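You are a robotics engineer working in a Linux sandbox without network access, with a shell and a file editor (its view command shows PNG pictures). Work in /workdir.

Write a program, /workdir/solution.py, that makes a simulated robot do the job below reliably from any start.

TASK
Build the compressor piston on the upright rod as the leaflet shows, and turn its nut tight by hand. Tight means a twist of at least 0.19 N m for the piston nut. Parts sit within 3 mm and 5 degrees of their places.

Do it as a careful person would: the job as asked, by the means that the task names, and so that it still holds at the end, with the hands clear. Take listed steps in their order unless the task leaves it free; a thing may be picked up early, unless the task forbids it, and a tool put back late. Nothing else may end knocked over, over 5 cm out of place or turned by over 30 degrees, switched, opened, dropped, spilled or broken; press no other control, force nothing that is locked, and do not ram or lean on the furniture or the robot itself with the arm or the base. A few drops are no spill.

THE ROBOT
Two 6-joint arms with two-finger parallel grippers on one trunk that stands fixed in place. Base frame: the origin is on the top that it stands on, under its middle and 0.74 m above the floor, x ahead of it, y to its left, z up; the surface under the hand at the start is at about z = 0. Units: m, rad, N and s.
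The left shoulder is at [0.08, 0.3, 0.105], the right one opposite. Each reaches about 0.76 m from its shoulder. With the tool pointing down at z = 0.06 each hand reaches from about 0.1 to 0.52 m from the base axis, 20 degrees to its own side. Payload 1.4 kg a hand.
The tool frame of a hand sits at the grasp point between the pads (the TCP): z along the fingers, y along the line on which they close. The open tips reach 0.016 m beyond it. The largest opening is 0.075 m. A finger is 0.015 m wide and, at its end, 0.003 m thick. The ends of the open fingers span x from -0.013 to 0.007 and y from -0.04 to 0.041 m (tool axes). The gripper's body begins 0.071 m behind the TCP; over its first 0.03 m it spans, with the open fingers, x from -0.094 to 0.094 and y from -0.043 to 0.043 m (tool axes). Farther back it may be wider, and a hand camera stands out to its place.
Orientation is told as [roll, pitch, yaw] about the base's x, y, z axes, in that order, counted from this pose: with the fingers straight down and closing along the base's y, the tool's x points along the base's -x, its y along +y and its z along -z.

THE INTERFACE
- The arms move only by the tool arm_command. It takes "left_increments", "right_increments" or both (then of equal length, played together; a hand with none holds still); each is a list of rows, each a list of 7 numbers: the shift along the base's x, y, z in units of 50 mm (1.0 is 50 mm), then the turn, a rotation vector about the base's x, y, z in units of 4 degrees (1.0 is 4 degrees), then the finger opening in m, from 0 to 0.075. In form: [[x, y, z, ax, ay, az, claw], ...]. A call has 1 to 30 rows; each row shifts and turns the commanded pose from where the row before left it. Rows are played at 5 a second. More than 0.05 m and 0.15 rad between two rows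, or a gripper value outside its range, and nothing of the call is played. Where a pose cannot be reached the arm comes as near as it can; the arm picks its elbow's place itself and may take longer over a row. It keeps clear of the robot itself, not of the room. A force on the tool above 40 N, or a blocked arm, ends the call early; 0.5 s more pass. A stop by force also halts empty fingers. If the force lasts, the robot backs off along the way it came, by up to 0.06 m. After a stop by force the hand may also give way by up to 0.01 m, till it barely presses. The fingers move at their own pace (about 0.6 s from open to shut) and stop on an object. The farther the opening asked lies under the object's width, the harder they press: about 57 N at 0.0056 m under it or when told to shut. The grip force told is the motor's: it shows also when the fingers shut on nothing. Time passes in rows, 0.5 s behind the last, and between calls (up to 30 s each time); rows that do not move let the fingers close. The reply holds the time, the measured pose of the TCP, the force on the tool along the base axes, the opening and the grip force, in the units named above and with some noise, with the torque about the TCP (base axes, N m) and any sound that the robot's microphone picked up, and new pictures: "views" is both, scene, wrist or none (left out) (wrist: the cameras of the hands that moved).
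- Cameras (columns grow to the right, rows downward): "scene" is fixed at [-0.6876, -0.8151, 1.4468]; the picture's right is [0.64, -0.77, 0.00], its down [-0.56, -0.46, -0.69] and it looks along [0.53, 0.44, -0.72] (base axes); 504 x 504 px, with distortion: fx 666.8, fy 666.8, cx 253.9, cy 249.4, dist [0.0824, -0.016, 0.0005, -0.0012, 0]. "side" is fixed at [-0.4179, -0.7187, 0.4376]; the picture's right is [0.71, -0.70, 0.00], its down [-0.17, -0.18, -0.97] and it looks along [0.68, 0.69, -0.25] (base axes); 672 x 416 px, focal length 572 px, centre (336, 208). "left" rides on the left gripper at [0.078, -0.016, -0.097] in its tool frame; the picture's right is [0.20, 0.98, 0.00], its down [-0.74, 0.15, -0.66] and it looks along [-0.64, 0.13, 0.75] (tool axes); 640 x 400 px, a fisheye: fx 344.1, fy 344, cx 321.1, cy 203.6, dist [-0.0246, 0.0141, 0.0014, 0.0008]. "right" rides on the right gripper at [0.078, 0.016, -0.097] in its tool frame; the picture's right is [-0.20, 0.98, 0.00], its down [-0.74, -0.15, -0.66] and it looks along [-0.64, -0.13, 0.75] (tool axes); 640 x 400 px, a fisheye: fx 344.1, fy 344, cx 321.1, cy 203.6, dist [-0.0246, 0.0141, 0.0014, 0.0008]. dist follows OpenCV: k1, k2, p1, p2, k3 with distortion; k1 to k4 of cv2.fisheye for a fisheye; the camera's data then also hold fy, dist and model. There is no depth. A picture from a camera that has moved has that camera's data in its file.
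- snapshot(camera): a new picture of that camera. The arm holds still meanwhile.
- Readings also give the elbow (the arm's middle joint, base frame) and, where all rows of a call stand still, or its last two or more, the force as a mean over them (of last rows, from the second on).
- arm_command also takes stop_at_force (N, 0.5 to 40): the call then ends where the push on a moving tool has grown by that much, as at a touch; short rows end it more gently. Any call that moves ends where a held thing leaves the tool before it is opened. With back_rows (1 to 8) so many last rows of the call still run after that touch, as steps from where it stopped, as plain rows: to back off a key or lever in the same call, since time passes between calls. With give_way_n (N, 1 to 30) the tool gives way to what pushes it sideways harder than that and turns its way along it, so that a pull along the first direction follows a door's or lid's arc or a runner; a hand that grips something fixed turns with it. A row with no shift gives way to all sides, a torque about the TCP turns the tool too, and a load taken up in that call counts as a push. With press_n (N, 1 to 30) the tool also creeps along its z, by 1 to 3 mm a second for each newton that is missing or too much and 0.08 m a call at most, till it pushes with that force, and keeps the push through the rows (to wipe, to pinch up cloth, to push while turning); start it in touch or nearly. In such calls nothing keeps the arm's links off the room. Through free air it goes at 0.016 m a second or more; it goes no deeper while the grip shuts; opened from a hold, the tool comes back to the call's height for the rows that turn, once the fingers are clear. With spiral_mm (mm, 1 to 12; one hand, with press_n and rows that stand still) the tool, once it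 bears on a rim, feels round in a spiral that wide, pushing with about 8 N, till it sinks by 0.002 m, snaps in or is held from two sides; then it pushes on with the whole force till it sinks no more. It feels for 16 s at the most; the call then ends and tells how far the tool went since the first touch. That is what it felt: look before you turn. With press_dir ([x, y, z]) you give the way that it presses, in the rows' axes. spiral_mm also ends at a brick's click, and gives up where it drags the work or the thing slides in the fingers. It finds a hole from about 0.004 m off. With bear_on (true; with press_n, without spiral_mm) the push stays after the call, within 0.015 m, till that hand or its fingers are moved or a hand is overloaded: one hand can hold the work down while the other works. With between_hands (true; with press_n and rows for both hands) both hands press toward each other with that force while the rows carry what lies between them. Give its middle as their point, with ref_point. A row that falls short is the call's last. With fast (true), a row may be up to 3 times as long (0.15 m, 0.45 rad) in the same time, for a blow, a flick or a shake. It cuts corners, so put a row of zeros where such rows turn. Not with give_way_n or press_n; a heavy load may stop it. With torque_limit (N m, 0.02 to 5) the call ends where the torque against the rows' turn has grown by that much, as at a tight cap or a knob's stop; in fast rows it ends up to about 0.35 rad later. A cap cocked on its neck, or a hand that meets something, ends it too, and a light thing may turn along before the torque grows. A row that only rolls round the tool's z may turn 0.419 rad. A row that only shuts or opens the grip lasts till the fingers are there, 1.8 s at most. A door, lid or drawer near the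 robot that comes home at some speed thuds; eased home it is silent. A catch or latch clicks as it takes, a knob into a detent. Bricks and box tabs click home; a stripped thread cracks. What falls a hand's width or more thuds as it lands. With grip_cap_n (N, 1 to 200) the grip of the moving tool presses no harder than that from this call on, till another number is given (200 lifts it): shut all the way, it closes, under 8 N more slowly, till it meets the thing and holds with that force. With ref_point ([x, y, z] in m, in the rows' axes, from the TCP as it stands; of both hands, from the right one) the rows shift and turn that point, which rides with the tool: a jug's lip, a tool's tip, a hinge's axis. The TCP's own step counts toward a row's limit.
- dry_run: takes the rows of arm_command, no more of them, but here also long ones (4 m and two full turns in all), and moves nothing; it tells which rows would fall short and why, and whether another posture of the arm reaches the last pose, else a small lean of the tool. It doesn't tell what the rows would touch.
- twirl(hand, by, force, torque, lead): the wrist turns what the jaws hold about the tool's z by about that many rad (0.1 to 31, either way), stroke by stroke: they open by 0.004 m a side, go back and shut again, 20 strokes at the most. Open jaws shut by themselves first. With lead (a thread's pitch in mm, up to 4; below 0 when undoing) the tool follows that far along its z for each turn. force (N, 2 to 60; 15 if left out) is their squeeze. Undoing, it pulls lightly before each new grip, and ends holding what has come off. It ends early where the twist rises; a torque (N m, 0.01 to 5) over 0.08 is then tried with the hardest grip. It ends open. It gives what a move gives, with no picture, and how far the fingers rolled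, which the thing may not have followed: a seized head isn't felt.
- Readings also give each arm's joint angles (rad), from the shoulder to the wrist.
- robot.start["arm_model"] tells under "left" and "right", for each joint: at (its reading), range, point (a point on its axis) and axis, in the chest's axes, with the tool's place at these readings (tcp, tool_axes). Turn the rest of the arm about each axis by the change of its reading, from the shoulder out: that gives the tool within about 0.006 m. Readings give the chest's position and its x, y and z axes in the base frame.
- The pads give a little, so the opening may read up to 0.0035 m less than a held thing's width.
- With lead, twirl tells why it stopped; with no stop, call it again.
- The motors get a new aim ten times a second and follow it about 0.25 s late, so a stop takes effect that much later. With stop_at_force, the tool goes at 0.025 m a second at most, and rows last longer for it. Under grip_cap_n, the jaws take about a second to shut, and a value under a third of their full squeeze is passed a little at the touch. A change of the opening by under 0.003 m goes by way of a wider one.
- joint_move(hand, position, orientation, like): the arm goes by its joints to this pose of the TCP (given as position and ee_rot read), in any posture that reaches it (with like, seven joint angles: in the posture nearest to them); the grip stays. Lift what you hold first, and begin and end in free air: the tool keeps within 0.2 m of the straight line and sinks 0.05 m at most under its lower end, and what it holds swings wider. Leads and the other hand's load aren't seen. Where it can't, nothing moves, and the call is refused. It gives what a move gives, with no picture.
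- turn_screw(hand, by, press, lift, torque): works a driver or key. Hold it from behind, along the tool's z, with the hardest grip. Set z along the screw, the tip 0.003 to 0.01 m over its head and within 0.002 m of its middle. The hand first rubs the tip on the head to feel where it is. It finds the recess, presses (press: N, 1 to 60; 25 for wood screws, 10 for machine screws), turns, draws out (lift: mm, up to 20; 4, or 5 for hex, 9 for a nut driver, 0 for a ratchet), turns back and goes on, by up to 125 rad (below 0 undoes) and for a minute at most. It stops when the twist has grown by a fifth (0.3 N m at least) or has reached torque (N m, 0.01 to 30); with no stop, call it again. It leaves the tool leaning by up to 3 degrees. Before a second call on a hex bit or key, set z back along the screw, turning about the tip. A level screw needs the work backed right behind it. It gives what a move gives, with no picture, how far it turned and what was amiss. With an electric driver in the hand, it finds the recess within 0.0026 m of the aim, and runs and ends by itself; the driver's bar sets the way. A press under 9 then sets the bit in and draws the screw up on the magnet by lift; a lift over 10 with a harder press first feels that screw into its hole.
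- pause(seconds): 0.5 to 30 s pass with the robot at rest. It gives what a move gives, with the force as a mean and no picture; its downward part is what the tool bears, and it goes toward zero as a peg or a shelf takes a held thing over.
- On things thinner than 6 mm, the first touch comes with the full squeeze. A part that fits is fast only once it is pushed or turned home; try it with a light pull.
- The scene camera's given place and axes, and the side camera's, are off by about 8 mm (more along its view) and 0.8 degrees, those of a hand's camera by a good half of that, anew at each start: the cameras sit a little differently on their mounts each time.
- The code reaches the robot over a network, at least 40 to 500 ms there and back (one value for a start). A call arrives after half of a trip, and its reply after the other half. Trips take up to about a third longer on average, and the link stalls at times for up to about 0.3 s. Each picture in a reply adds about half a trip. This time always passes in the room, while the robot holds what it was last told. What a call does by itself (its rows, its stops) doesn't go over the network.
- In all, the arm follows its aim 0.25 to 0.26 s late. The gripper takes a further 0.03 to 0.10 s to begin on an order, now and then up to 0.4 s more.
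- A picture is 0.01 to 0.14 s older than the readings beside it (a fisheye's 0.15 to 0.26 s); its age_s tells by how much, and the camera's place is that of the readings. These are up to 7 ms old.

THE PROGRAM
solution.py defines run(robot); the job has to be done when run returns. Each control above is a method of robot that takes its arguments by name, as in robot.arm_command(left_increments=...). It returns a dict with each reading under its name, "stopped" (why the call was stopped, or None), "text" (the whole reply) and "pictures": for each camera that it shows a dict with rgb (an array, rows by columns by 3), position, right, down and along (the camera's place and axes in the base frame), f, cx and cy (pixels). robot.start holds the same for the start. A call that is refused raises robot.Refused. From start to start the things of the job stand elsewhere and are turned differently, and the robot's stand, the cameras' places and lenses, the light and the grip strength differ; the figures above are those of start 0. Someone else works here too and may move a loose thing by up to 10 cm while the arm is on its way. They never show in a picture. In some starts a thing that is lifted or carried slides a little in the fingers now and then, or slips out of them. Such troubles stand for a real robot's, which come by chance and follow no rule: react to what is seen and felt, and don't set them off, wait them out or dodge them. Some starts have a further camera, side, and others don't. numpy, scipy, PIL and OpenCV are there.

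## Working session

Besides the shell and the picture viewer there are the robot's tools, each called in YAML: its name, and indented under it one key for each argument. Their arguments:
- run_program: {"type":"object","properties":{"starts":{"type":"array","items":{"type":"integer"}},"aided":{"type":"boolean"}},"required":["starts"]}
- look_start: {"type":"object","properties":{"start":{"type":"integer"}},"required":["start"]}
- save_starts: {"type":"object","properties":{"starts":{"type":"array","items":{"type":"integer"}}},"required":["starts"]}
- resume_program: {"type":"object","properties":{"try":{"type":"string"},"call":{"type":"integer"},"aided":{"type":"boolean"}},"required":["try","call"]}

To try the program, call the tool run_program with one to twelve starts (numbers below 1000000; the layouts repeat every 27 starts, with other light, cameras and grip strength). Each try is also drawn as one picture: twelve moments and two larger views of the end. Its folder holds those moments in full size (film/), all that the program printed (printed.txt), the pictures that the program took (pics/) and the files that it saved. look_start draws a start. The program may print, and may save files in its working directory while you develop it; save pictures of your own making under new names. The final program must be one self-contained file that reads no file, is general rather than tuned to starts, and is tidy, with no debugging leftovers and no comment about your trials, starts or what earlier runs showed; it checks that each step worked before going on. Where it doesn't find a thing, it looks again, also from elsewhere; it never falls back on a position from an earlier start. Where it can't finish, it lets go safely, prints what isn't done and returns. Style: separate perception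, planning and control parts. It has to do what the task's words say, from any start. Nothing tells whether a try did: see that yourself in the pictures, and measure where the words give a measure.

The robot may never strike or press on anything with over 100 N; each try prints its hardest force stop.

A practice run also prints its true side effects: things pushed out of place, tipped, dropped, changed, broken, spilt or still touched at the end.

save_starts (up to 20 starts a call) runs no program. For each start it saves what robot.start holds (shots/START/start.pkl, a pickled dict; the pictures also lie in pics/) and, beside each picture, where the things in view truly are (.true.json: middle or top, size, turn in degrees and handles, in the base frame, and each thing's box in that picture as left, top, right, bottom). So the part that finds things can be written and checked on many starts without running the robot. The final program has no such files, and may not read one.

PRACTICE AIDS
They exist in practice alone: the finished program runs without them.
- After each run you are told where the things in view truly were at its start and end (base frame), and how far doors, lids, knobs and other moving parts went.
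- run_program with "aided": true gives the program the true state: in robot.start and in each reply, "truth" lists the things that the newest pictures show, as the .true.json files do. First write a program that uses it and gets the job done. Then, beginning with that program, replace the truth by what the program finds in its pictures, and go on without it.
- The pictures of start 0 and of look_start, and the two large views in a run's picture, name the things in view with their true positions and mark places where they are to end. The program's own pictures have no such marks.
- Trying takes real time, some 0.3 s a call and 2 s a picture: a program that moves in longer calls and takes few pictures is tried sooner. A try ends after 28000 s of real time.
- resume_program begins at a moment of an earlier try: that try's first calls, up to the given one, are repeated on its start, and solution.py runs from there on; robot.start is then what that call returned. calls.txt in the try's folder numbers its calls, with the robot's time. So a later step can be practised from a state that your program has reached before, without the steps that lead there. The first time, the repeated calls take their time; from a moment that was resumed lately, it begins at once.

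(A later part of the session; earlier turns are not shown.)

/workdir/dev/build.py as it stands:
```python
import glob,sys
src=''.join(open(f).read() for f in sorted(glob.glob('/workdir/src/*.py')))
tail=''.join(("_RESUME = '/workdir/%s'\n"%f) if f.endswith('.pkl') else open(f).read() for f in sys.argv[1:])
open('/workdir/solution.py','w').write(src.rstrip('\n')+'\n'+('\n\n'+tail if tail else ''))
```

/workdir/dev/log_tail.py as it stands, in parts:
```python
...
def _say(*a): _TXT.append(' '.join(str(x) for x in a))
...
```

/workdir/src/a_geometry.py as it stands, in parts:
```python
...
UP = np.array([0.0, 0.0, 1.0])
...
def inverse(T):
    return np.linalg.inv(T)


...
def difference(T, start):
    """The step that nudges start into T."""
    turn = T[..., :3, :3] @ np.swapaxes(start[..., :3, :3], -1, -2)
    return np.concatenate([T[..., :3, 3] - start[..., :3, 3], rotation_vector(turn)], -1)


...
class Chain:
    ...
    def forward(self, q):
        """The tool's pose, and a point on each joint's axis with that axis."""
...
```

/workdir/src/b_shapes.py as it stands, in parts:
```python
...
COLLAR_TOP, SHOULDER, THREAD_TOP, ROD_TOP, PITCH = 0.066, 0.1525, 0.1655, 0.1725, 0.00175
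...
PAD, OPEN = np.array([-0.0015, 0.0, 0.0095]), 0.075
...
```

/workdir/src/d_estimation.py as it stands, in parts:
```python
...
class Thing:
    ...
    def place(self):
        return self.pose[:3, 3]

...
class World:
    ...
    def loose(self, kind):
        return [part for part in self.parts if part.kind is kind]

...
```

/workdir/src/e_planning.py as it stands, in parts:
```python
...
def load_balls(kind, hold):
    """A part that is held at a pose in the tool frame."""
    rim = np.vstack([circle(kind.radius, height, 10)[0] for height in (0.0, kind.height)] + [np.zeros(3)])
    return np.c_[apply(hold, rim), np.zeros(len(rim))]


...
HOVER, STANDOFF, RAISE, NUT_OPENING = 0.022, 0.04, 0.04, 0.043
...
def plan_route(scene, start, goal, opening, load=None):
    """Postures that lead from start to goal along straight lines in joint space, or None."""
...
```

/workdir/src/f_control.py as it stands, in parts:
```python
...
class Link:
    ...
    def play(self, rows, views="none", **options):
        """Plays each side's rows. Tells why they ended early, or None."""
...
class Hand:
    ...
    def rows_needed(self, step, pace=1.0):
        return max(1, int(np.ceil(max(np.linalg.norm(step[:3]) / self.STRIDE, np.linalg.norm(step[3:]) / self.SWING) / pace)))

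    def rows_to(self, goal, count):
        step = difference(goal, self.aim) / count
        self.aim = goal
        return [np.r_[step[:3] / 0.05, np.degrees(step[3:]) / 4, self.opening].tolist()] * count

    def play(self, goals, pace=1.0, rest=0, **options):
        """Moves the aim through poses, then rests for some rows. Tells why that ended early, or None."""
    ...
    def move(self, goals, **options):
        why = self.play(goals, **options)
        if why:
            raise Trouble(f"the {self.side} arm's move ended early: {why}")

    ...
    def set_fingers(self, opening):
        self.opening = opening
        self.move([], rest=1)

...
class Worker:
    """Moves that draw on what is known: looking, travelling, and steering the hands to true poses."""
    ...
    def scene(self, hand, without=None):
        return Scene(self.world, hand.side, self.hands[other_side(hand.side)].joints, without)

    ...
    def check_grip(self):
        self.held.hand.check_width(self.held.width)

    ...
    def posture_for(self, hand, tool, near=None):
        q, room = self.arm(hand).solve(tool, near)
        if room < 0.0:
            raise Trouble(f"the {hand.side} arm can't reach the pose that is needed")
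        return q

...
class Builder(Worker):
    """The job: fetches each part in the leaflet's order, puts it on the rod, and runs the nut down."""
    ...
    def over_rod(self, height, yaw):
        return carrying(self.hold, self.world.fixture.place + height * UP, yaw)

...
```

```bash
cd /workdir; cat > dev/exp_inject.py <<'E'
_T0, _RNG, _SEEN = time.time(), [None], {}
_carry_over = Builder.carry_over
def _inject(b, yaw):
    w, hand, kind = b.world, b.held.hand, b.held.kind
    rng = _RNG[0] = _RNG[0] or np.random.default_rng(int(abs(w.fixture.place[0]) * 1e7))
    n = _SEEN[len(w.stack)] = _SEEN.get(len(w.stack), 0) + 1
    if n > 1 or rng.random() > _P.get(kind.name, 0.55) or time.time() - _T0 > 2400: return _carry_over(b, yaw)
    route = plan_route(b.scene(hand), hand.joints, b.posture_for(hand, b.over_rod(ROD_TOP + HOVER, yaw)), b.held.width, load_balls(kind, b.hold))
    if route is None: return _carry_over(b, yaw)
    path = [hand.joints]
    for q in route:
        tools = hand.chain.forward(np.linspace(path[-1], q, 21))[0]
        count = hand.rows_needed(20 * np.abs(difference(tools[1:], tools[:-1])).max(0))
        path += list(np.linspace(path[-1], q, count + 1)[1:])
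    k = int(rng.integers(int(len(path) * 0.55), len(path) + 1)); rows = []
    for i, T in enumerate((list(hand.chain.forward(np.array(path[1:]))[0]) + [None] * 3)[:k + 3]):
        if i >= k: hand.opening = min(OPEN, b.held.width + 0.003)
        rows += hand.rows_to(hand.aim if T is None else T, 1)
    b.link.play({hand.side: rows}); hand.move([], rest=4); hand.set_fingers(0.0); hand.move([], rest=3)
    known = [p.middle for p in w.loose(kind)] + [w.fixture.place + (z + k_.height / 2) * UP for k_, z in w.stack if k_ is kind]
    ts = [t for t in b.link.robot.snapshot(camera='scene').get('truth', []) if t['name'] == kind.name]
    for p in known:
        near = min(ts, key=lambda t: np.linalg.norm((t['centre'] - p) * [1, 1, 3]), default=None)
        if near and np.linalg.norm((near['centre'] - p) * [1, 1, 3]) < 0.03: ts.remove(near)
    _say('DROP', kind.name, '%d/%d' % (k, len(path) - 1), 'stack', len(w.stack), 't %.0f' % b.link.reply['time_s'], '->', ts and (np.array(ts[0]['centre']) * 1000, (inverse(w.fixture.pose) @ np.r_[ts[0]['centre'], 1])[:3] * 1000, ts[0]['tilt']))
    b.check_grip()
    return _carry_over(b, yaw)
Builder.carry_over = _inject
_P = {'piston nut': 1.0, 'end plate': 0.7}
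_look_at = Worker.look_at
def _capped(b, spot):
    if time.time() - _T0 > 3300: raise RuntimeError('time cap')
    return _look_at(b, spot)
Worker.look_at = _capped
print = lambda *a: _say('!!', *a) or ('Not done' in str(a[0]) and builtins.print(str(a[0])[:110]))
E
python dev/build.py dev/log_tail.py dev/exp_inject.py; python -c "import solution"
```

```text
(no output)
```

run_program:
  starts: [0,2,3,4,5,8,18,19]
  aided: true

```text
start 0: the program ran to its end; ended at 1804 s after 690 calls; force stops 0; side effects: none; picture: runs/020_start0/film.png
truly, at the start (base frame, m): tall carrier middle [0.418, 0.012, 0.01], turned -158.0 degrees; rider band middle [0.256, -0.178, 0.007], turned 163.0 degrees; short carrier middle [0.2, -0.024, 0.007], turned -172.0 degrees; sealing ring middle [0.168, 0.098, 0.004], turned 91.0 degrees; short carrier middle [0.406, -0.105, 0.007], turned 146.0 degrees; sealing ring middle [0.349, 0.096, 0.004], turned -121.0 degrees; short carrier middle [0.408, -0.235, 0.007], turned -79.0 degrees; breaker ring middle [0.394, 0.267, 0.004], turned -23.0 degrees; tall carrier middle [0.44, -0.346, 0.01], turned -171.0 degrees; rider band middle [0.089, -0.103, 0.007], turned 33.0 degrees; end plate middle [0.244, 0.16, 0.005], turned 91.0 degrees; piston nut middle [0.225, -0.311, 0.007], turned 5.0 degrees; leaflet middle [0.61, 0.054, 0.133], turned -97.0 degrees
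truly, at the end (base frame, m): tall carrier middle [0.285, -0.05, 0.136], turned 117.0 degrees; rider band middle [0.285, -0.05, 0.079], turned 159.0 degrees; short carrier middle [0.285, -0.05, 0.093], turned -155.0 degrees; sealing ring middle [0.286, -0.05, 0.095], turned 63.0 degrees; short carrier middle [0.285, -0.05, 0.119], turned 146.0 degrees; sealing ring middle [0.285, -0.05, 0.109], turned -96.0 degrees; short carrier middle [0.285, -0.05, 0.106], turned 79.0 degrees; breaker ring middle [0.285, -0.05, 0.122], turned 176.0 degrees; tall carrier middle [0.285, -0.05, 0.076], turned -118.0 degrees; rider band middle [0.286, -0.05, 0.139], turned 18.0 degrees; end plate middle [0.285, -0.05, 0.151], turned -160.0 degrees; piston nut middle [0.285, -0.05, 0.162], turned -106.0 degrees
built 11 sim 1804 real 2951 cpu 751 calls 691

start 2: the program ran to its end; ended at 1388 s after 605 calls; force stops 0; side effects: stack plate was dropped, not set down; stack carrier was dropped, not set down; stack ring was dropped, not set down; picture: runs/020_start2/film.png
truly, at the start (base frame, m): tall carrier middle [0.489, 0.119, 0.01], turned 143.0 degrees; rider band middle [0.212, 0.135, 0.007], turned -143.0 degrees; short carrier middle [0.184, -0.056, 0.007], turned -25.0 degrees; sealing ring middle [0.214, 0.236, 0.004], turned 97.0 degrees; short carrier middle [0.332, 0.374, 0.007], turned 29.0 degrees; sealing ring middle [0.297, -0.164, 0.004], turned -175.0 degrees; short carrier middle [0.432, -0.049, 0.007], turned 85.0 degrees; breaker ring middle [0.527, 0.363, 0.004], turned -78.0 degrees; tall carrier middle [0.461, -0.161, 0.01], turned 120.0 degrees; rider band middle [0.429, 0.229, 0.007], turned 145.0 degrees; end plate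 middle [0.303, 0.272, 0.005], turned -13.0 degrees; piston nut middle [0.342, -0.07, 0.007], turned 73.0 degrees; leaflet middle [0.666, 0.097, 0.133], turned -92.0 degrees
truly, at the end (base frame, m): tall carrier middle [0.335, 0.05, 0.136], turned -12.0 degrees; rider band middle [0.335, 0.051, 0.079], turned 175.0 degrees; short carrier middle [0.335, 0.05, 0.093], turned 2.0 degrees; sealing ring middle [0.335, 0.051, 0.109], turned 72.0 degrees; short carrier middle [0.335, 0.05, 0.106], turned -32.0 degrees; sealing ring middle [0.335, 0.05, 0.095], turned -156.0 degrees; short carrier middle [0.335, 0.05, 0.119], turned 60.0 degrees; breaker ring middle [0.336, 0.05, 0.122], turned -106.0 degrees; tall carrier middle [0.335, 0.05, 0.076], turned 141.0 degrees; rider band middle [0.336, 0.051, 0.139], turned -124.0 degrees; end plate middle [0.335, 0.05, 0.151], turned -54.0 degrees; piston nut middle [0.335, 0.05, 0.162], turned 163.0 degrees
built 11 sim 1388 real 2279 cpu 473 calls 606

start 3: the program ran to its end; ended at 607 s after 261 calls; force stops 0; side effects: none; picture: runs/020_start3/film.png
truly, at the start (base frame, m): tall carrier middle [0.418, 0.278, 0.01], turned -89.0 degrees; rider band middle [0.522, -0.074, 0.007], turned 97.0 degrees; short carrier middle [0.224, 0.062, 0.007], turned -53.0 degrees; sealing ring middle [0.289, -0.129, 0.004], turned -100.0 degrees; short carrier middle [0.499, 0.216, 0.007], turned 46.0 degrees; sealing ring middle [0.167, 0.145, 0.004], turned 5.0 degrees; short carrier middle [0.426, -0.055, 0.007], turned 156.0 degrees; breaker ring middle [0.455, 0.024, 0.004], turned -84.0 degrees; tall carrier middle [0.495, 0.122, 0.01], turned 18.0 degrees; rider band middle [0.373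, -0.234, 0.007], turned -131.0 degrees; end plate middle [0.309, 0.306, 0.005], turned 174.0 degrees; piston nut middle [0.474, -0.142, 0.007], turned 5.0 degrees; leaflet middle [0.672, 0.004, 0.133], turned -91.0 degrees
truly, at the end (base frame, m): tall carrier middle [0.418, 0.278, 0.01], turned -89.0 degrees; rider band middle [0.335, 0.0, 0.079], turned 118.0 degrees; short carrier middle [0.335, 0.0, 0.093], turned -71.0 degrees; sealing ring middle [0.335, 0.0, 0.095], turned -85.0 degrees; short carrier middle [0.546, 0.085, 0.007], turned -153.0 degrees; sealing ring middle [0.335, 0.0, 0.109], turned -23.0 degrees; short carrier middle [0.335, 0.0, 0.106], turned 165.0 degrees; breaker ring middle [0.456, 0.023, 0.004], turned -83.0 degrees; tall carrier middle [0.335, 0.0, 0.076], turned 15.0 degrees; rider band middle [0.214, -0.165, 0.007], turned 61.0 degrees; end plate middle [0.309, 0.306, 0.005], turned 174.0 degrees; piston nut middle [0.474, -0.142, 0.007], turned 5.0 degrees
Not done, as the short carrier could not be mounted. Still to be mounted or tightened: short carrier, breaker 
built 6 sim 606 real 1236 cpu 274 calls 262

start 4: the program ran to its end; ended at 1082 s after 437 calls; force stops 0; side effects: none; picture: runs/020_start4/film.png
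truly, at the start (base frame, m): tall carrier middle [0.248, 0.015, 0.01], turned 95.0 degrees; rider band middle [0.477, 0.07, 0.007], turned -151.0 degrees; short carrier middle [0.161, -0.005, 0.007], turned 91.0 degrees; sealing ring middle [0.207, 0.182, 0.004], turned 66.0 degrees; short carrier middle [0.455, 0.206, 0.007], turned 169.0 degrees; sealing ring middle [0.182, -0.084, 0.004], turned 167.0 degrees; short carrier middle [0.337, -0.129, 0.007], turned -81.0 degrees; breaker ring middle [0.464, -0.043, 0.004], turned -117.0 degrees; tall carrier middle [0.347, 0.231, 0.01], turned -147.0 degrees; rider band middle [0.432, 0.333, 0.007], turned 114.0 degrees; end plate middle [0.538, 0.385, 0.005], turned 59.0 degrees; piston nut middle [0.401, -0.251, 0.007], turned 136.0 degrees; leaflet middle [0.661, -0.024, 0.133], turned -87.0 degrees
truly, at the end (base frame, m): tall carrier middle [0.335, 0.05, 0.136], turned -47.0 degrees; rider band middle [0.335, 0.049, 0.139], turned -165.0 degrees; short carrier middle [0.335, 0.05, 0.12], turned 146.0 degrees; sealing ring middle [0.335, 0.05, 0.095], turned 44.0 degrees; short carrier middle [0.335, 0.05, 0.093], turned 140.0 degrees; sealing ring middle [0.335, 0.05, 0.109], turned 150.0 degrees; short carrier middle [0.335, 0.05, 0.106], turned -67.0 degrees; breaker ring middle [0.335, 0.05, 0.122], turned -97.0 degrees; tall carrier middle [0.335, 0.05, 0.076], turned -176.0 degrees; rider band middle [0.336, 0.05, 0.079], turned 54.0 degrees; end plate middle [0.335, 0.05, 0.151], turned 3.0 degrees; piston nut middle [0.333, 0.002, 0.024], turned 120.0 degrees
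Not done, as the piston nut could not be mounted. Still to be mounted or tightened: piston nut
built 11 sim 1082 real 1910 cpu 417 calls 438

start 5: the program ran to its end; ended at 2353 s after 619 calls; force stops 0; side effects: stack ring on the floor; picture: runs/020_start5/film.png
truly, at the start (base frame, m): tall carrier middle [0.254, -0.103, 0.01], turned -39.0 degrees; rider band middle [0.137, -0.105, 0.007], turned -26.0 degrees; short carrier middle [0.437, 0.111, 0.007], turned -125.0 degrees; sealing ring middle [0.22, 0.092, 0.004], turned 165.0 degrees; short carrier middle [0.489, -0.133, 0.007], turned -164.0 degrees; sealing ring middle [0.244, -0.329, 0.004], turned -135.0 degrees; short carrier middle [0.377, -0.146, 0.007], turned 43.0 degrees; breaker ring middle [0.096, 0.007, 0.004], turned -31.0 degrees; tall carrier middle [0.408, -0.347, 0.01], turned 72.0 degrees; rider band middle [0.483, -0.01, 0.007], turned 175.0 degrees; end plate middle [0.304, 0.202, 0.005], turned -106.0 degrees; piston nut middle [0.453, -0.254, 0.007], turned -118.0 degrees; leaflet middle [0.671, 0.011, 0.133], turned -93.0 degrees
truly, at the end (base frame, m): tall carrier middle [0.129, -0.165, 0.01], turned -91.0 degrees; rider band middle [0.137, -0.105, 0.007], turned -26.0 degrees; short carrier middle [0.417, 0.039, 0.007], turned -102.0 degrees; sealing ring middle [-1.126, -0.305, -0.714], turned 15.0 degrees; short carrier middle [0.335, 0.0, 0.106], turned -137.0 degrees; sealing ring middle [0.335, 0.0, 0.095], turned -43.0 degrees; short carrier middle [0.335, 0.0, 0.093], turned 66.0 degrees; breaker ring middle [0.096, 0.007, 0.004], turned -31.0 degrees; tall carrier middle [0.335, 0.0, 0.076], turned 139.0 degrees; rider band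 middle [0.335, -0.001, 0.079], turned 146.0 degrees; end plate middle [0.304, 0.202, 0.005], turned -106.0 degrees; piston nut middle [0.453, -0.254, 0.007], turned -118.0 degrees
Not done, as the sealing ring was not found. Still to be mounted or tightened: sealing ring, short carrier, br
built 5 sim 2353 real 3218 cpu 980 calls 620

start 8: the program ran to its end; ended at 1587 s after 594 calls; force stops 1, the hardest at 40 N; side effects: none; picture: runs/020_start8/film.png
truly, at the start (base frame, m): tall carrier middle [0.475, 0.111, 0.01], turned -113.0 degrees; rider band middle [0.355, -0.212, 0.007], turned 77.0 degrees; short carrier middle [0.256, -0.184, 0.007], turned -150.0 degrees; sealing ring middle [0.282, 0.194, 0.004], turned -100.0 degrees; short carrier middle [0.441, 0.225, 0.007], turned -165.0 degrees; sealing ring middle [0.397, -0.316, 0.004], turned 165.0 degrees; short carrier middle [0.437, -0.216, 0.007], turned 86.0 degrees; breaker ring middle [0.218, 0.281, 0.004], turned 97.0 degrees; tall carrier middle [0.441, 0.001, 0.01], turned 149.0 degrees; rider band middle [0.243, 0.038, 0.007], turned 89.0 degrees; end plate middle [0.162, -0.007, 0.005], turned -55.0 degrees; piston nut middle [0.242, -0.049, 0.007], turned -150.0 degrees; leaflet middle [0.645, -0.02, 0.133], turned -95.0 degrees
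truly, at the end (base frame, m): tall carrier middle [0.335, -0.05, 0.136], turned -113.0 degrees; rider band middle [0.527, -0.062, 0.026], turned 60.0 degrees; short carrier middle [0.335, -0.05, 0.093], turned -135.0 degrees; sealing ring middle [0.336, -0.05, 0.109], turned -26.0 degrees; short carrier middle [0.335, -0.05, 0.12], turned 40.0 degrees; sealing ring middle [0.335, -0.05, 0.095], turned -149.0 degrees; short carrier middle [0.335, -0.05, 0.106], turned 116.0 degrees; breaker ring middle [0.336, -0.05, 0.122], turned 64.0 degrees; tall carrier middle [0.335, -0.05, 0.076], turned -125.0 degrees; rider band middle [0.335, -0.051, 0.079], turned 93.0 degrees; end plate middle [0.162, -0.007, 0.005], turned -55.0 degrees
Not done, as the rider band could not be mounted. Still to be mounted or tightened: rider band, end plate, pis
built 9 sim 1587 real 2643 cpu 722 calls 595

start 18: the program ran to its end; ended at 2184 s after 680 calls; force stops 0; side effects: none; picture: runs/020_start18/film.png
truly, at the start (base frame, m): tall carrier middle [0.497, 0.084, 0.01], turned 149.0 degrees; rider band middle [0.356, -0.115, 0.007], turned -47.0 degrees; short carrier middle [0.284, 0.119, 0.007], turned -106.0 degrees; sealing ring middle [0.274, -0.143, 0.004], turned 8.0 degrees; short carrier middle [0.445, 0.235, 0.007], turned -47.0 degrees; sealing ring middle [0.48, -0.243, 0.004], turned -20.0 degrees; short carrier middle [0.409, -0.335, 0.007], turned -61.0 degrees; breaker ring middle [0.134, 0.186, 0.004], turned -56.0 degrees; tall carrier middle [0.242, -0.298, 0.01], turned -139.0 degrees; rider band middle [0.243, 0.256, 0.007], turned 123.0 degrees; end plate middle [0.16, -0.02, 0.005], turned 108.0 degrees; piston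 nut middle [0.447, -0.114, 0.007], turned -127.0 degrees; leaflet middle [0.672, -0.044, 0.133], turned -88.0 degrees
truly, at the end (base frame, m): tall carrier middle [0.335, 0.0, 0.136], turned 20.0 degrees; rider band middle [0.335, 0.001, 0.079], turned -32.0 degrees; short carrier middle [0.335, 0.0, 0.106], turned -121.0 degrees; sealing ring middle [0.335, 0.0, 0.109], turned -13.0 degrees; short carrier middle [0.335, 0.0, 0.093], turned -35.0 degrees; sealing ring middle [0.335, -0.001, 0.095], turned 20.0 degrees; short carrier middle [0.335, 0.0, 0.12], turned -10.0 degrees; breaker ring middle [0.335, 0.0, 0.122], turned -136.0 degrees; tall carrier middle [0.335, 0.0, 0.076], turned -114.0 degrees; rider band middle [0.335, 0.0, 0.139], turned 98.0 degrees; end plate middle [0.335, 0.0, 0.151], turned -79.0 degrees; piston nut middle [0.351, -0.009, 0.168], turned -106.0 degrees
Not done, as time cap. Still to be mounted or tightened: piston nut
built 11 sim 2184 real 3304 cpu 1076 calls 681

start 19: the program ran to its end; ended at 1843 s after 687 calls; force stops 0; side effects: none; picture: runs/020_start19/film.png
truly, at the start (base frame, m): tall carrier middle [0.282, -0.198, 0.01], turned -179.0 degrees; rider band middle [0.206, -0.125, 0.007], turned -17.0 degrees; short carrier middle [0.47, -0.017, 0.007], turned 155.0 degrees; sealing ring middle [0.221, -0.02, 0.004], turned -148.0 degrees; short carrier middle [0.423, 0.112, 0.007], turned -105.0 degrees; sealing ring middle [0.388, -0.362, 0.004], turned 0.0 degrees; short carrier middle [0.275, -0.338, 0.007], turned -120.0 degrees; breaker ring middle [0.453, -0.125, 0.004], turned -86.0 degrees; tall carrier middle [0.459, -0.21, 0.01], turned -6.0 degrees; rider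 band middle [0.384, 0.239, 0.007], turned 145.0 degrees; end plate middle [0.176, 0.081, 0.005], turned 128.0 degrees; piston nut middle [0.157, -0.034, 0.007], turned -92.0 degrees; leaflet middle [0.652, -0.023, 0.133], turned -90.0 degrees
truly, at the end (base frame, m): tall carrier middle [0.335, -0.05, 0.136], turned 173.0 degrees; rider band middle [0.336, -0.05, 0.139], turned 0.0 degrees; short carrier middle [0.335, -0.05, 0.106], turned 177.0 degrees; sealing ring middle [0.336, -0.05, 0.109], turned -28.0 degrees; short carrier middle [0.335, -0.05, 0.093], turned -135.0 degrees; sealing ring middle [0.336, -0.05, 0.095], turned 74.0 degrees; short carrier middle [0.335, -0.05, 0.119], turned -85.0 degrees; breaker ring middle [0.335, -0.049, 0.122], turned -72.0 degrees; tall carrier middle [0.335, -0.05, 0.076], turned 23.0 degrees; rider band middle [0.336, -0.05, 0.079], turned 126.0 degrees; end plate middle [0.335, -0.05, 0.151], turned 103.0 degrees; piston nut middle [0.335, -0.05, 0.162], turned -53.0 degrees
built 11 sim 1843 real 2830 cpu 637 calls 688
```

```bash
cd /workdir; for s in 0 2 3 4; do echo "=== $s"; grep -E "^(DROP|STRAY|!!|HAND_OVER|SET_DOWN)" runs/020_start$s/dev.txt | cut -c1-170 | awk '{ if ($0==p) n++; else { if (n) print "   x" n+1; n=0; print }; p=$0 }'; done
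```

```text
=== 0
DROP rider band 9/10 stack 1 t 125 -> (array([285., -50.,  79.]), array([-2.3, -0.3, 79. ]), 0)
!! rider band: it is not gripped as it should be: the fingers are 0 mm apart
STRAY rider band [285.8 -50.5  82. ] rel [-1.5 -0.9 75. ] tilt 1 TRUE [285. -50.  72.] tilt 0
DROP short carrier 7/11 stack 2 t 195 -> (array([ 359., -133.,    7.]), array([ 71.8, -84.2,   7. ]), 0)
!! short carrier: it is not gripped as it should be: the fingers are 0 mm apart
!! short carrier: it is no longer where it was
DROP short carrier 8/9 stack 4 t 387 -> (array([ 368., -389.,    7.]), array([  78.4, -340.7,    7. ]), 0)
!! short carrier: it is not gripped as it should be: the fingers are 0 mm apart
DROP sealing ring 6/11 stack 5 t 499 -> (array([466.,  13.,   7.]), array([178.4,  61.1,   7. ]), 7)
!! sealing ring: it is not gripped as it should be: the fingers are 0 mm apart
STRAY sealing ring [333.2 108.7  26.1] rel [ 41.5 158.8  26.1] tilt 90 TRUE [466.  13.   3.] tilt 7
STRAY sealing ring [469.3  14.1   6.7] rel [181.1  63.1   2.7] tilt 7 TRUE [466.  13.   3.] tilt 7
!! sealing ring: it has to be laid flat first
SET_DOWN 
!! breaker ring: the left arm's move ended early: stopped in row 14 (left hand): the held thing left the tool; the commanded pose is now the measured one
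DROP tall carrier 5/9 stack 8 t 918 -> (array([346., -34.,  18.]), array([58.2, 15.2, 18. ]), 152)
!! tall carrier: it is not gripped as it should be: the fingers are 0 mm apart
STRAY tall carrier [350.9 -34.4  15.4] rel [67.5 15.1 24.3] tilt 153 TRUE [346. -34.   8.] tilt 152
HAND_OVER 
DROP end plate 6/11 stack 10 t 1144 -> (array([280.,  70.,   5.]), array([ -7.3, 119.3,   5. ]), 180)
!! end plate: it is not gripped as it should be: the fingers are 0 mm apart
DROP piston nut 14/17 stack 11 t 1252 -> (array([ 274., -260.,   12.]), array([ -15. , -210.5,   12. ]), 90)
!! piston nut: it is not gripped as it should be: the fingers are 0 mm apart
STRAY piston nut [ 276.8 -260.1   13.3] rel [ -16.4 -207.    13.3] tilt 90 TRUE [ 274.  -260.     5.5] tilt 90
!! piston nut: it has to be laid flat first
SET_DOWN 
=== 2
DROP tall carrier 9/9 stack 0 t 79 -> (array([500., 120.,  10.]), array([169.3,  61.2,  10. ]), 0)
!! tall carrier: it is not gripped as it should be: the fingers are 0 mm apart
DROP rider band 10/9 stack 1 t 185 -> (array([332.,  57.,  88.]), array([-0.3,  1.9, 88. ]), 26)
!! rider band: it is not gripped as it should be: the fingers are 0 mm apart
STRAY rider band [329.1  61.1  89.4] rel [-2.1  3.  83.2] tilt 27 TRUE [332.  57.  81.] tilt 26
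!! rider band: it has to be laid flat first
SET_DOWN 
DROP breaker ring 8/15 stack 7 t 643 -> (array([474., 189.,   4.]), array([145.2, 130.7,   4. ]), 0)
!! breaker ring: it is not gripped as it should be: the fingers are 0 mm apart
DROP rider band 10/12 stack 9 t 792 -> (array([499.,  28.,   7.]), array([167.1, -30.7,   7. ]), 0)
!! rider band: it is not gripped as it should be: the fingers are 0 mm apart
DROP end plate 6/10 stack 10 t 892 -> (array([342., 175.,   5.]), array([ 13.1, 119.4,   5. ]), 0)
!! end plate: it is not gripped as it should be: the fingers are 0 mm apart
DROP piston nut 10/9 stack 11 t 1006 -> (array([439.,  54.,   7.]), array([107.5,  -3.5,   7. ]), 0)
!! piston nut: it is not gripped as it should be: the fingers are 0 mm apart
=== 3
DROP tall carrier 11/10 stack 0 t 78 -> (array([335.,   0.,  76.]), array([-2.9, -5.2, 76. ]), 0)
!! tall carrier: it is not gripped as it should be: the fingers are 0 mm apart
STRAY tall carrier [337.3   5.7  76.7] rel [-0.1  0.1 66.7] tilt 2 TRUE [335.   0.  66.] tilt 0
DROP rider band 7/10 stack 1 t 134 -> (array([ 214., -165.,    7.]), array([-124.8, -169.4,    7. ]), 180)
!! rider band: it is not gripped as it should be: the fingers are 0 mm apart
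DROP short carrier 11/13 stack 2 t 238 -> (array([546.,  85.,   7.]), array([209.1,  78.2,   7. ]), 0)
!! short carrier: it is not gripped as it should be: the fingers are 0 mm apart
STRAY short carrier [543.4  92.1   7.1] rel [205.4  86.4  13.8] tilt 175 TRUE [546.   85.    0.4] tilt 0
DROP short carrier 7/8 stack 4 t 406 -> (array([533., 132.,   9.]), array([196.7, 125.3,   9. ]), 6)
!! short carrier: it is not gripped as it should be: the fingers are 0 mm apart
STRAY short carrier [534.2 138.8   8.3] rel [197.2 133.2   1.6] tilt 5 TRUE [533.  132.    2.3] tilt 6
!! short carrier: there is no room for the fingers after all
!! short carrier: it has to be laid flat first
SET_DOWN 
!! short carrier: there is no way to take it
   x10
!! Not done, as the short carrier could not be mounted. Still to be mounted or tightened: short carrier, breaker ring, tall carrier, rider band, end plate, piston nut
=== 4
DROP rider band 9/12 stack 1 t 142 -> (array([385., 181.,   7.]), array([ 65. , 124.9,   7. ]), 0)
!! rider band: it is not gripped as it should be: the fingers are 0 mm apart
DROP sealing ring 10/11 stack 3 t 290 -> (array([ 241., -101.,    4.]), array([ -84. , -154.5,    4. ]), 180)
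!! sealing ring: it is not gripped as it should be: the fingers are 0 mm apart
DROP short carrier 11/12 stack 4 t 413 -> (array([ 447., -174.,    7.]), array([ 120.7, -231.7,    7. ]), 0)
!! short carrier: it is not gripped as it should be: the fingers are 0 mm apart
!! short carrier: the left arm's move ended early: left hand out of reach, approached as far as the arm can: row 4 (row 4: joint 4 at its end (1 is at the shoulder); shor
STRAY short carrier [ 439.4 -166.7    5.5] rel [ 117.5 -222.2   -1.2] tilt 1 TRUE [ 447.  -174.     0.4] tilt 0
DROP tall carrier 6/8 stack 8 t 734 -> (array([164.,  92.,  10.]), array([-157.6,   39.7,   10. ]), 0)
!! tall carrier: it is not gripped as it should be: the fingers are 0 mm apart
DROP end plate 10/15 stack 10 t 930 -> (array([424., 139.,   5.]), array([102.8,  81.5,   5. ]), 0)
!! end plate: it is not gripped as it should be: the fingers are 0 mm apart
DROP piston nut 10/14 stack 11 t 1035 -> (array([333.,   2.,  24.]), array([  9.3, -53.8,  24. ]), 90)
!! piston nut: it is not gripped as it should be: the fingers are 0 mm apart
STRAY piston nut [320.7   5.6  27.6] rel [  3.6 -46.9  27.6] tilt 90 TRUE [333.    2.   17.5] tilt 90
!! piston nut: there is no way to take it
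   x9
!! Not done, as the piston nut could not be mounted. Still to be mounted or tightened: piston nut
```

```bash
cd /workdir; for s in 5 8 18 19; do echo "=== $s"; grep -E "^(DROP|STRAY|!!|HAND_OVER|SET_DOWN)" runs/020_start$s/dev.txt | cut -c1-170 | awk '{ if ($0==p) n++; else { if (n) print "   x" n+1; n=0; print }; p=$0 }'; done
```

```text
=== 5
DROP tall carrier 8/8 stack 0 t 91 -> (array([ 129., -165.,   10.]), array([-199.2, -162.8,   10. ]), 0)
!! tall carrier: it is not gripped as it should be: the fingers are 0 mm apart
STRAY tall carrier [ 122.  -169.     8.9] rel [-206.2 -167.    -1.1] tilt 2 TRUE [ 129. -165.    0.] tilt 0
DROP rider band 8/10 stack 1 t 276 -> (array([327.,   3.,  88.]), array([-1.4,  5.3, 88. ]), 26)
!! rider band: it is not gripped as it should be: the fingers are 0 mm apart
STRAY rider band [321.5   2.7  88.8] rel [-4.   3.9 82.5] tilt 26 TRUE [327.   3.  81.] tilt 26
!! rider band: it has to be laid flat first
SET_DOWN 
DROP short carrier 7/9 stack 2 t 493 -> (array([417.,  39.,   7.]), array([88.9, 40.4,  7. ]), 0)
!! short carrier: it is not gripped as it should be: the fingers are 0 mm apart
DROP sealing ring 7/9 stack 3 t 606 -> (array([-1128.,  -305.,  -714.]), array([-1456.4,  -301.1,  -714. ]), 90)
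!! sealing ring: it is not gripped as it should be: the fingers are 0 mm apart
!! Not done, as the sealing ring was not found. Still to be mounted or tightened: sealing ring, short carrier, breaker ring, tall carrier, rider band, end plate, piston n
=== 8
DROP tall carrier 6/10 stack 0 t 76 -> (array([291., 279.,  10.]), array([-40.3, 332.9,  10. ]), 0)
!! tall carrier: it is not gripped as it should be: the fingers are 0 mm apart
STRAY tall carrier [287.8 278.7   7.6] rel [-41.  333.8  -2.4] tilt 2 TRUE [291. 279.   0.] tilt 0
DROP rider band 9/9 stack 1 t 201 -> (array([343., -49.,  88.]), array([13.9,  6. , 88. ]), 27)
!! rider band: it is not gripped as it should be: the fingers are 0 mm apart
STRAY rider band [336.5 -54.3  90.1] rel [ 4.3  0.1 83.8] tilt 26 TRUE [343. -49.  81.] tilt 27
!! rider band: the left arm's move ended early: something holds the hand back
!! rider band: the right arm's move ended early: something holds the hand back
!! rider band: the left arm's move ended early: something holds the hand back
!! rider band: it has to be laid flat first
SET_DOWN 
DROP sealing ring 8/10 stack 5 t 577 -> (array([336.,   9.,  16.]), array([ 6.3, 63.7, 16. ]), 0)
!! sealing ring: it is not gripped as it should be: the fingers are 0 mm apart
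STRAY sealing ring [328.3   1.7  19.8] rel [-0.4 56.8 15.8] tilt 7 TRUE [336.   9.  12.] tilt 0
!! sealing ring: it has to be laid flat first
SET_DOWN 
!! short carrier: it is not gripped as it should be: the fingers are 0 mm apart
   x2
STRAY short carrier [548.4 189.9   6.6] rel [219.4 244.4  -0.1] tilt 2 TRUE [551.  197.    0.4] tilt 0
!! tall carrier: the left arm's move ended early: stopped in row 3 (left hand): the held thing left the tool; the commanded pose is now the measured one
DROP rider band 7/12 stack 9 t 998 -> (array([527., -62.,  26.]), array([198.1,  -5.8,  26. ]), 90)
!! rider band: it is not gripped as it should be: the fingers are 0 mm apart
STRAY rider band [333.4 -57.5 151.8] rel [  4.4  -3.2 144.8] tilt 0 TRUE [335. -51.  72.] tilt 0
STRAY rider band [ 342.8 -662.2   29.8] rel [  13.7 -604.6   23.8] tilt 31 TRUE [335. -51.  72.] tilt 0
!! rider band: it is not gripped as it should be: the fingers are 0 mm apart
STRAY rider band [ 326.  -682.6   31.1] rel [  -3.1 -623.9   25.9] tilt 42 TRUE [335. -51.  72.] tilt 0
!! rider band: it is not gripped as it should be: the fingers are 0 mm apart
STRAY rider band [ 327.5 -682.5   30.2] rel [  -1.7 -623.9   25. ] tilt 42 TRUE [335. -51.  72.] tilt 0
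!! rider band: the right arm's move ended early: something holds the hand back
!! rider band: it is not gripped as it should be: the fingers are 0 mm apart
STRAY rider band [ 326.7 -682.4   30. ] rel [  -2.4 -623.9   24.8] tilt 42 TRUE [335. -51.  72.] tilt 0
!! rider band: it is not gripped as it should be: the fingers are 0 mm apart
STRAY rider band [ 326.9 -680.5   30.4] rel [  -2.1 -621.9   25.3] tilt 43 TRUE [335. -51.  72.] tilt 0
!! rider band: the right arm's move ended early: stopped in row 1 (right hand): the force on the tool passed its limit at 40 N (the readings are from after the stop); the
!! rider band: the right arm's move ended early: something holds the hand back
STRAY rider band [ 328.2 -682.7   30.6] rel [  -0.8 -624.2   25.4] tilt 42 TRUE [335. -51.  72.] tilt 0
!! rider band: it is no longer where it was
STRAY rider band [ 327.1 -682.3   31.1] rel [  -2.  -623.7   25.9] tilt 43 TRUE [335. -51.  72.] tilt 0
!! rider band: it is no longer where it was
!! Not done, as the rider band could not be mounted. Still to be mounted or tightened: rider band, end plate, piston nut
=== 18
DROP short carrier 10/11 stack 2 t 184 -> (array([390.,  94.,   7.]), array([60.4, 86. ,  7. ]), 180)
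!! short carrier: it is not gripped as it should be: the fingers are 0 mm apart
STRAY short carrier [382.3 101.8  10.5] rel [50.9 94.8 17.2] tilt 179 TRUE [390.   94.    0.4] tilt 180
HAND_OVER 
DROP sealing ring 8/7 stack 3 t 334 -> (array([333.,  -4., 100.]), array([  1.2, -11.3, 100. ]), 13)
!! sealing ring: it is not gripped as it should be: the fingers are 0 mm apart
STRAY sealing ring [329.3   3.4 101.2] rel [-1.8 -3.1 97.3] tilt 13 TRUE [333.  -4.  96.] tilt 13
!! sealing ring: it has to be laid flat first
SET_DOWN 
!! short carrier: the left arm's move ended early: stopped in row 3 (left hand): the held thing left the tool; the commanded pose is now the measured one
DROP short carrier 8/15 stack 6 t 637 -> (array([ 465., -177.,    7.]), array([ 128.9, -186.4,    7. ]), 0)
!! short carrier: it is not gripped as it should be: the fingers are 0 mm apart
!! breaker ring: the right arm's move ended early: right hand out of reach, approached as far as the arm can: row 1 (row 1: the arm would meet the robot's body; short by 
DROP breaker ring 14/14 stack 7 t 762 -> (array([335.,   0., 122.]), array([  2.8,  -6.5, 122. ]), 0)
!! breaker ring: it is not gripped as it should be: the fingers are 0 mm apart
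STRAY breaker ring [331.4   7.  123.1] rel [ -0.6   0.5 119.1] tilt 2 TRUE [335.   0. 118.] tilt 0
DROP tall carrier 6/10 stack 8 t 837 -> (array([384., -71.,  17.]), array([ 50.4, -78.6,  17. ]), 153)
!! tall carrier: it is not gripped as it should be: the fingers are 0 mm apart
STRAY tall carrier [370.8 -60.1  27.7] rel [ 37.9 -70.9  36.7] tilt 154 TRUE [384. -71.   7.] tilt 153
STRAY tall carrier [382.1 -65.3  19.4] rel [ 50.7 -76.2  28.4] tilt 154 TRUE [384. -71.   7.] tilt 153
HAND_OVER 
DROP end plate 7/11 stack 10 t 1084 -> (array([ 281., -103.,    5.]), array([ -53.5, -108.2,    5. ]), 0)
!! end plate: it is not gripped as it should be: the fingers are 0 mm apart
DROP piston nut 10/10 stack 11 t 1199 -> (array([351.,  -9., 168.]), array([ 18.7, -15.9, 168. ]), 90)
!! piston nut: it is not gripped as it should be: the fingers are 0 mm apart
STRAY piston nut [326.7  28.3 161.4] rel [ -5.2  22.5 154.9] tilt 5 TRUE [351.   -9.  161.5] tilt 90
STRAY piston nut [368.8 -17.6  13.6] rel [ 33.  -24.1   8.2] tilt 34 TRUE [351.   -9.  161.5] tilt 90
STRAY piston nut [339.5 -11.6 160.5] rel [  6.6 -19.7 154.3] tilt 17 TRUE [351.   -9.  161.5] tilt 90
STRAY piston nut [331.9   2.5 165.2] rel [  0.3  -4.4 158.8] tilt 7 TRUE [351.   -9.  161.5] tilt 90
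!! Not done, as time cap. Still to be mounted or tightened: piston nut
=== 19
DROP tall carrier 6/11 stack 0 t 89 -> (array([ 203., -125.,   24.]), array([-127.4,  -78.2,   24. ]), 0)
!! tall carrier: it is not gripped as it should be: the fingers are 0 mm apart
STRAY tall carrier [ 198.3 -123.3   22.8] rel [-131.   -78.5   12.8] tilt 2 TRUE [ 203. -125.   14.] tilt 0
!! tall carrier: it has to be laid flat first
SET_DOWN 
DROP short carrier 5/8 stack 2 t 350 -> (array([407., -17.,  13.]), array([78. , 27.6, 13. ]), 15)
!! short carrier: it is not gripped as it should be: the fingers are 0 mm apart
STRAY short carrier [401.5 -11.   13.4] rel [70.3 34.3  7. ] tilt 15 TRUE [407.  -17.    6.3] tilt 15
STRAY short carrier [400.2 -10.9  13.3] rel [69.1 34.5  6.8] tilt 14 TRUE [407.  -17.    6.3] tilt 15
!! short carrier: it has to be laid flat first
SET_DOWN 
DROP sealing ring 7/8 stack 3 t 604 -> (array([ 72., -83.,   4.]), array([-257.3,  -35. ,    4. ]), 0)
!! sealing ring: it is not gripped as it should be: the fingers are 0 mm apart
DROP short carrier 7/13 stack 6 t 852 -> (array([ 340., -221.,    7.]), array([   9.6, -175.3,    7. ]), 0)
!! short carrier: it is not gripped as it should be: the fingers are 0 mm apart
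STRAY short carrier [ 334.5 -217.7    9.2] rel [   5.8 -171.8    2.5] tilt 2 TRUE [ 340.  -221.     0.4] tilt 0
DROP tall carrier 9/8 stack 8 t 1042 -> (array([335., -50., 136.]), array([  6.1,  -4.2, 136. ]), 0)
!! tall carrier: it is not gripped as it should be: the fingers are 0 mm apart
STRAY tall carrier [327.4 -46.9 137.1] rel [ -1.1  -0.8 127.1] tilt 2 TRUE [335. -50. 126.] tilt 0
DROP end plate 7/11 stack 10 t 1172 -> (array([283.,  42.,   5.]), array([-44.9,  88.2,   5. ]), 0)
!! end plate: it is not gripped as it should be: the fingers are 0 mm apart
DROP piston nut 10/9 stack 11 t 1294 -> (array([ 403., -151.,   12.]), array([  73.2, -106. ,   12. ]), 90)
!! piston nut: it is not gripped as it should be: the fingers are 0 mm apart
STRAY piston nut [ 394.  -146.7   15.2] rel [ 58.8 -99.7  14.8] tilt 86 TRUE [ 403.  -151.     5.5] tilt 90
!! piston nut: it has to be laid flat first
SET_DOWN 
```

```bash
cd /workdir; cat dev/off.py dev/show.py; ls runs/020_start8 | head -30; grep -n -E "^(DROP|STRAY|LOOK_AT|SEARCH|PICK)" runs/020_start8/dev.txt | sed -n '/stack 9/,$p' | cut -c1-120 | head -90
```

```text
import sys,pickle,glob,time; sys.path.insert(0,'/workdir')
from solution import *
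sys.modules['<run_path>']=sys.modules['solution']; from builtins import print
np.set_printoptions(precision=2,suppress=True,linewidth=200)
def tool_of(r,s): return pose(r[s+'_position'],Rotation.from_euler('xyz',r[s+'_ee_rot']).as_matrix()@FINGERS_DOWN)
def cam_of(p): return pose(p['position'],Rotation.from_matrix(np.array([p['right'],p['down'],p['along']]).T).as_matrix())
def draw(view,items,sc=1.5):
    im=cv2.resize(view.rgb[:,:,::-1],None,fx=sc,fy=sc,interpolation=cv2.INTER_CUBIC)
    for solids,T,col in items:
        for u in view.project(visible_edges(view,solids,T)[0]): 
            x,y=np.round((u+.5)*sc-.5).astype(int); im[y,x]=col
    return np.ascontiguousarray(im[::-1,::-1])
BYNAME={k.name:k for k in KINDS}
def load_world(f):
    w=pickle.load(open(f,'rb'))
    for t in w.parts+[s.thing for s in w.sightings]:
        if t.kind: t.kind=BYNAME[t.kind.name]
    w.stack=[(BYNAME[k.name],z) for k,z in w.stack]
    return w
# show.py rundir call [call...] : draws the program's beliefs on logged pictures
from off import *
d=sys.argv[1]; L=pickle.load(open(d+'/log.pkl','rb')); V={'%d%s'%(v[0],v[1][0]):v for v in pickle.load(open(d+'/views.pkl','rb'))}
def pic(i,s): p=dict(L[i]['pictures'][s]); p['rgb']=cv2.imdecode(p['rgb'],1); return p
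def view_of(key):
    i,s,cam,fix,stack,held,mount,parts=V[key]; p=pic(i,s); v=View(Station(s,None,cam),Lens(p),p['rgb'],L[i][s+'_width']).develop(mount); return v
if __name__=='__main__':
    ims=[]; crop='c' in sys.argv; bare='b' in sys.argv
    for i in [k for a in sys.argv[2:] for k in V if k==a or k[:-1]==a]:
        _,s,cam,fix,stack,held,mount,parts=V[i]; v=view_of(i)
        items=[(FIXTURE+[x for k,z in stack for x in lifted(BYNAME[k].solids,z)],fix,(0,255,255))]+[(BYNAME[k].solids,T,(0,255,0)) for k,T in parts]
        if held: items.append((BYNAME[held[0]].solids,cam@held[1],(255,0,255)))
        im=draw(v,[] if bare else items,2.0 if crop else 1.0)
        if crop:
            c=(v.lens.size-v.lens.project(held[1][:3,3] if held else apply(inverse(mount),[[0,0,0.02]])[0]))*2; x,y=int(np.clip(c[0],190,1090)),int(np.clip(c[1],130,500)); im=im[y-130:y+170,x-190:x+190]
        ims.append(cv2.putText(np.ascontiguousarray(im),str(i),(5,18),0,.6,(0,255,255),2))
    n=4 if crop else 2
    while len(ims)%n and len(ims)>n: ims.append(ims[0]*0)
    cv2.imwrite('dev/t.png',np.vstack([np.hstack(ims[i:i+n]) for i in range(0,len(ims),n)]))
calls.txt
dev.txt
film
film.png
log.pkl
pics
printed.txt
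solution.py
start.pkl
state_0.pkl
state_1.pkl
state_2.pkl
state_3.pkl
state_4.pkl
state_5.pkl
state_6.pkl
state_7.pkl
state_8.pkl
state_9.pkl
views.pkl
695:DROP rider band 7/12 stack 9 t 998 -> (array([527., -62.,  26.]), array([198.1,  -5.8,  26. ]), 90)
701:SEARCH 
702:LOOK_AT [329.  -54.6 165.9]
703:LOOK_AT [360. -50.   0.]
707:LOOK_AT [360.  50.   0.]
712:LOOK_AT [260. -50.   0.]
717:LOOK_AT [ 360. -150.    0.]
721:LOOK_AT [260.  50.   0.]
725:LOOK_AT [ 260. -150.    0.]
729:LOOK_AT [ 460. -150.    0.]
733:LOOK_AT [360. 150.   0.]
738:LOOK_AT [260. 150.   0.]
742:LOOK_AT [ 160. -150.    0.]
747:STRAY rider band [333.4 -57.5 151.8] rel [  4.4  -3.2 144.8] tilt 0 TRUE [335. -51.  72.] tilt 0
748:LOOK_AT [333.4 -57.5 151.8]
754:LOOK_AT [160. 150.   0.]
758:LOOK_AT [ 560. -250.    0.]
762:LOOK_AT [ 60. -50.   0.]
766:LOOK_AT [460. 250.   0.]
771:LOOK_AT [60. 50.  0.]
775:LOOK_AT [  60. -150.    0.]
780:LOOK_AT [160. 250.   0.]
785:LOOK_AT [560. 250.   0.]
789:LOOK_AT [ 160. -350.    0.]
794:LOOK_AT [360. 350.   0.]
799:LOOK_AT [ 360. -450.    0.]
805:STRAY rider band [ 342.8 -662.2   29.8] rel [  13.7 -604.6   23.8] tilt 31 TRUE [335. -51.  72.] tilt 0
806:LOOK_AT [ 342.8 -662.2   29.8]
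811:SEARCH 
812:PICK rider band right at [ 348.6 -676.5   13.3] tilt 31 w 52 lean 0.78 yaw -1.52 score 20.8
831:SEARCH 
832:LOOK_AT [ 360. -650.    0.]
837:STRAY rider band [ 326.  -682.6   31.1] rel [  -3.1 -623.9   25.9] tilt 42 TRUE [335. -51.  72.] tilt 0
838:LOOK_AT [ 326.  -682.6   31.1]
843:SEARCH 
844:PICK rider band right at [ 326.6 -679.    23. ] tilt 42 w 52 lean 0.84 yaw -1.32 score 20.6
865:SEARCH 
866:LOOK_AT [ 360. -650.    0.]
871:STRAY rider band [ 327.5 -682.5   30.2] rel [  -1.7 -623.9   25. ] tilt 42 TRUE [335. -51.  72.] tilt 0
872:LOOK_AT [ 327.5 -682.5   30.2]
877:SEARCH 
878:PICK rider band right at [ 328.6 -680.1   22.5] tilt 42 w 52 lean 0.84 yaw -0.76 score 19.9
894:SEARCH 
895:SEARCH 
896:PICK rider band right at [ 330.7 -683.9   17.9] tilt 43 w 52 lean 0.84 yaw -1.25 score 20.5
914:SEARCH 
915:LOOK_AT [ 360. -650.    0.]
920:STRAY rider band [ 326.7 -682.4   30. ] rel [  -2.4 -623.9   24.8] tilt 42 TRUE [335. -51.  72.] tilt 0
921:LOOK_AT [ 326.7 -682.4   30. ]
926:SEARCH 
927:PICK rider band right at [ 327.9 -680.5   21.8] tilt 43 w 52 lean 1.10 yaw -1.45 score 19.2
944:SEARCH 
945:LOOK_AT [ 360. -650.    0.]
950:STRAY rider band [ 326.9 -680.5   30.4] rel [  -2.1 -621.9   25.3] tilt 43 TRUE [335. -51.  72.] tilt 0
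951:LOOK_AT [ 326.9 -680.5   30.4]
956:SEARCH 
957:PICK rider band right at [ 329.2 -680.2   21.1] tilt 43 w 52 lean 0.84 yaw -1.03 score 20.2
978:SEARCH 
979:SEARCH 
980:PICK rider band right at [ 332.4 -685.7   16.2] tilt 45 w 52 lean 1.25 yaw -1.83 score 18.2
1000:SEARCH 
1001:LOOK_AT [ 360. -650.    0.]
1006:STRAY rider band [ 328.2 -682.7   30.6] rel [  -0.8 -624.2   25.4] tilt 42 TRUE [335. -51.  72.] tilt 0
1007:LOOK_AT [ 328.2 -682.7   30.6]
1012:SEARCH 
1013:PICK rider band right at [ 330.7 -683.2   20.8] tilt 42 w 52 lean 0.84 yaw -0.46 score 19.0
1025:SEARCH 
1026:LOOK_AT [ 360. -650.    0.]
1031:STRAY rider band [ 327.1 -682.3   31.1] rel [  -2.  -623.7   25.9] tilt 43 TRUE [335. -51.  72.] tilt 0
1032:LOOK_AT [ 327.1 -682.3   31.1]
1037:SEARCH 
1038:PICK rider band right at [ 330.1 -683.6   20.8] tilt 43 w 52 lean 1.25 yaw -1.02 score 18.1
```

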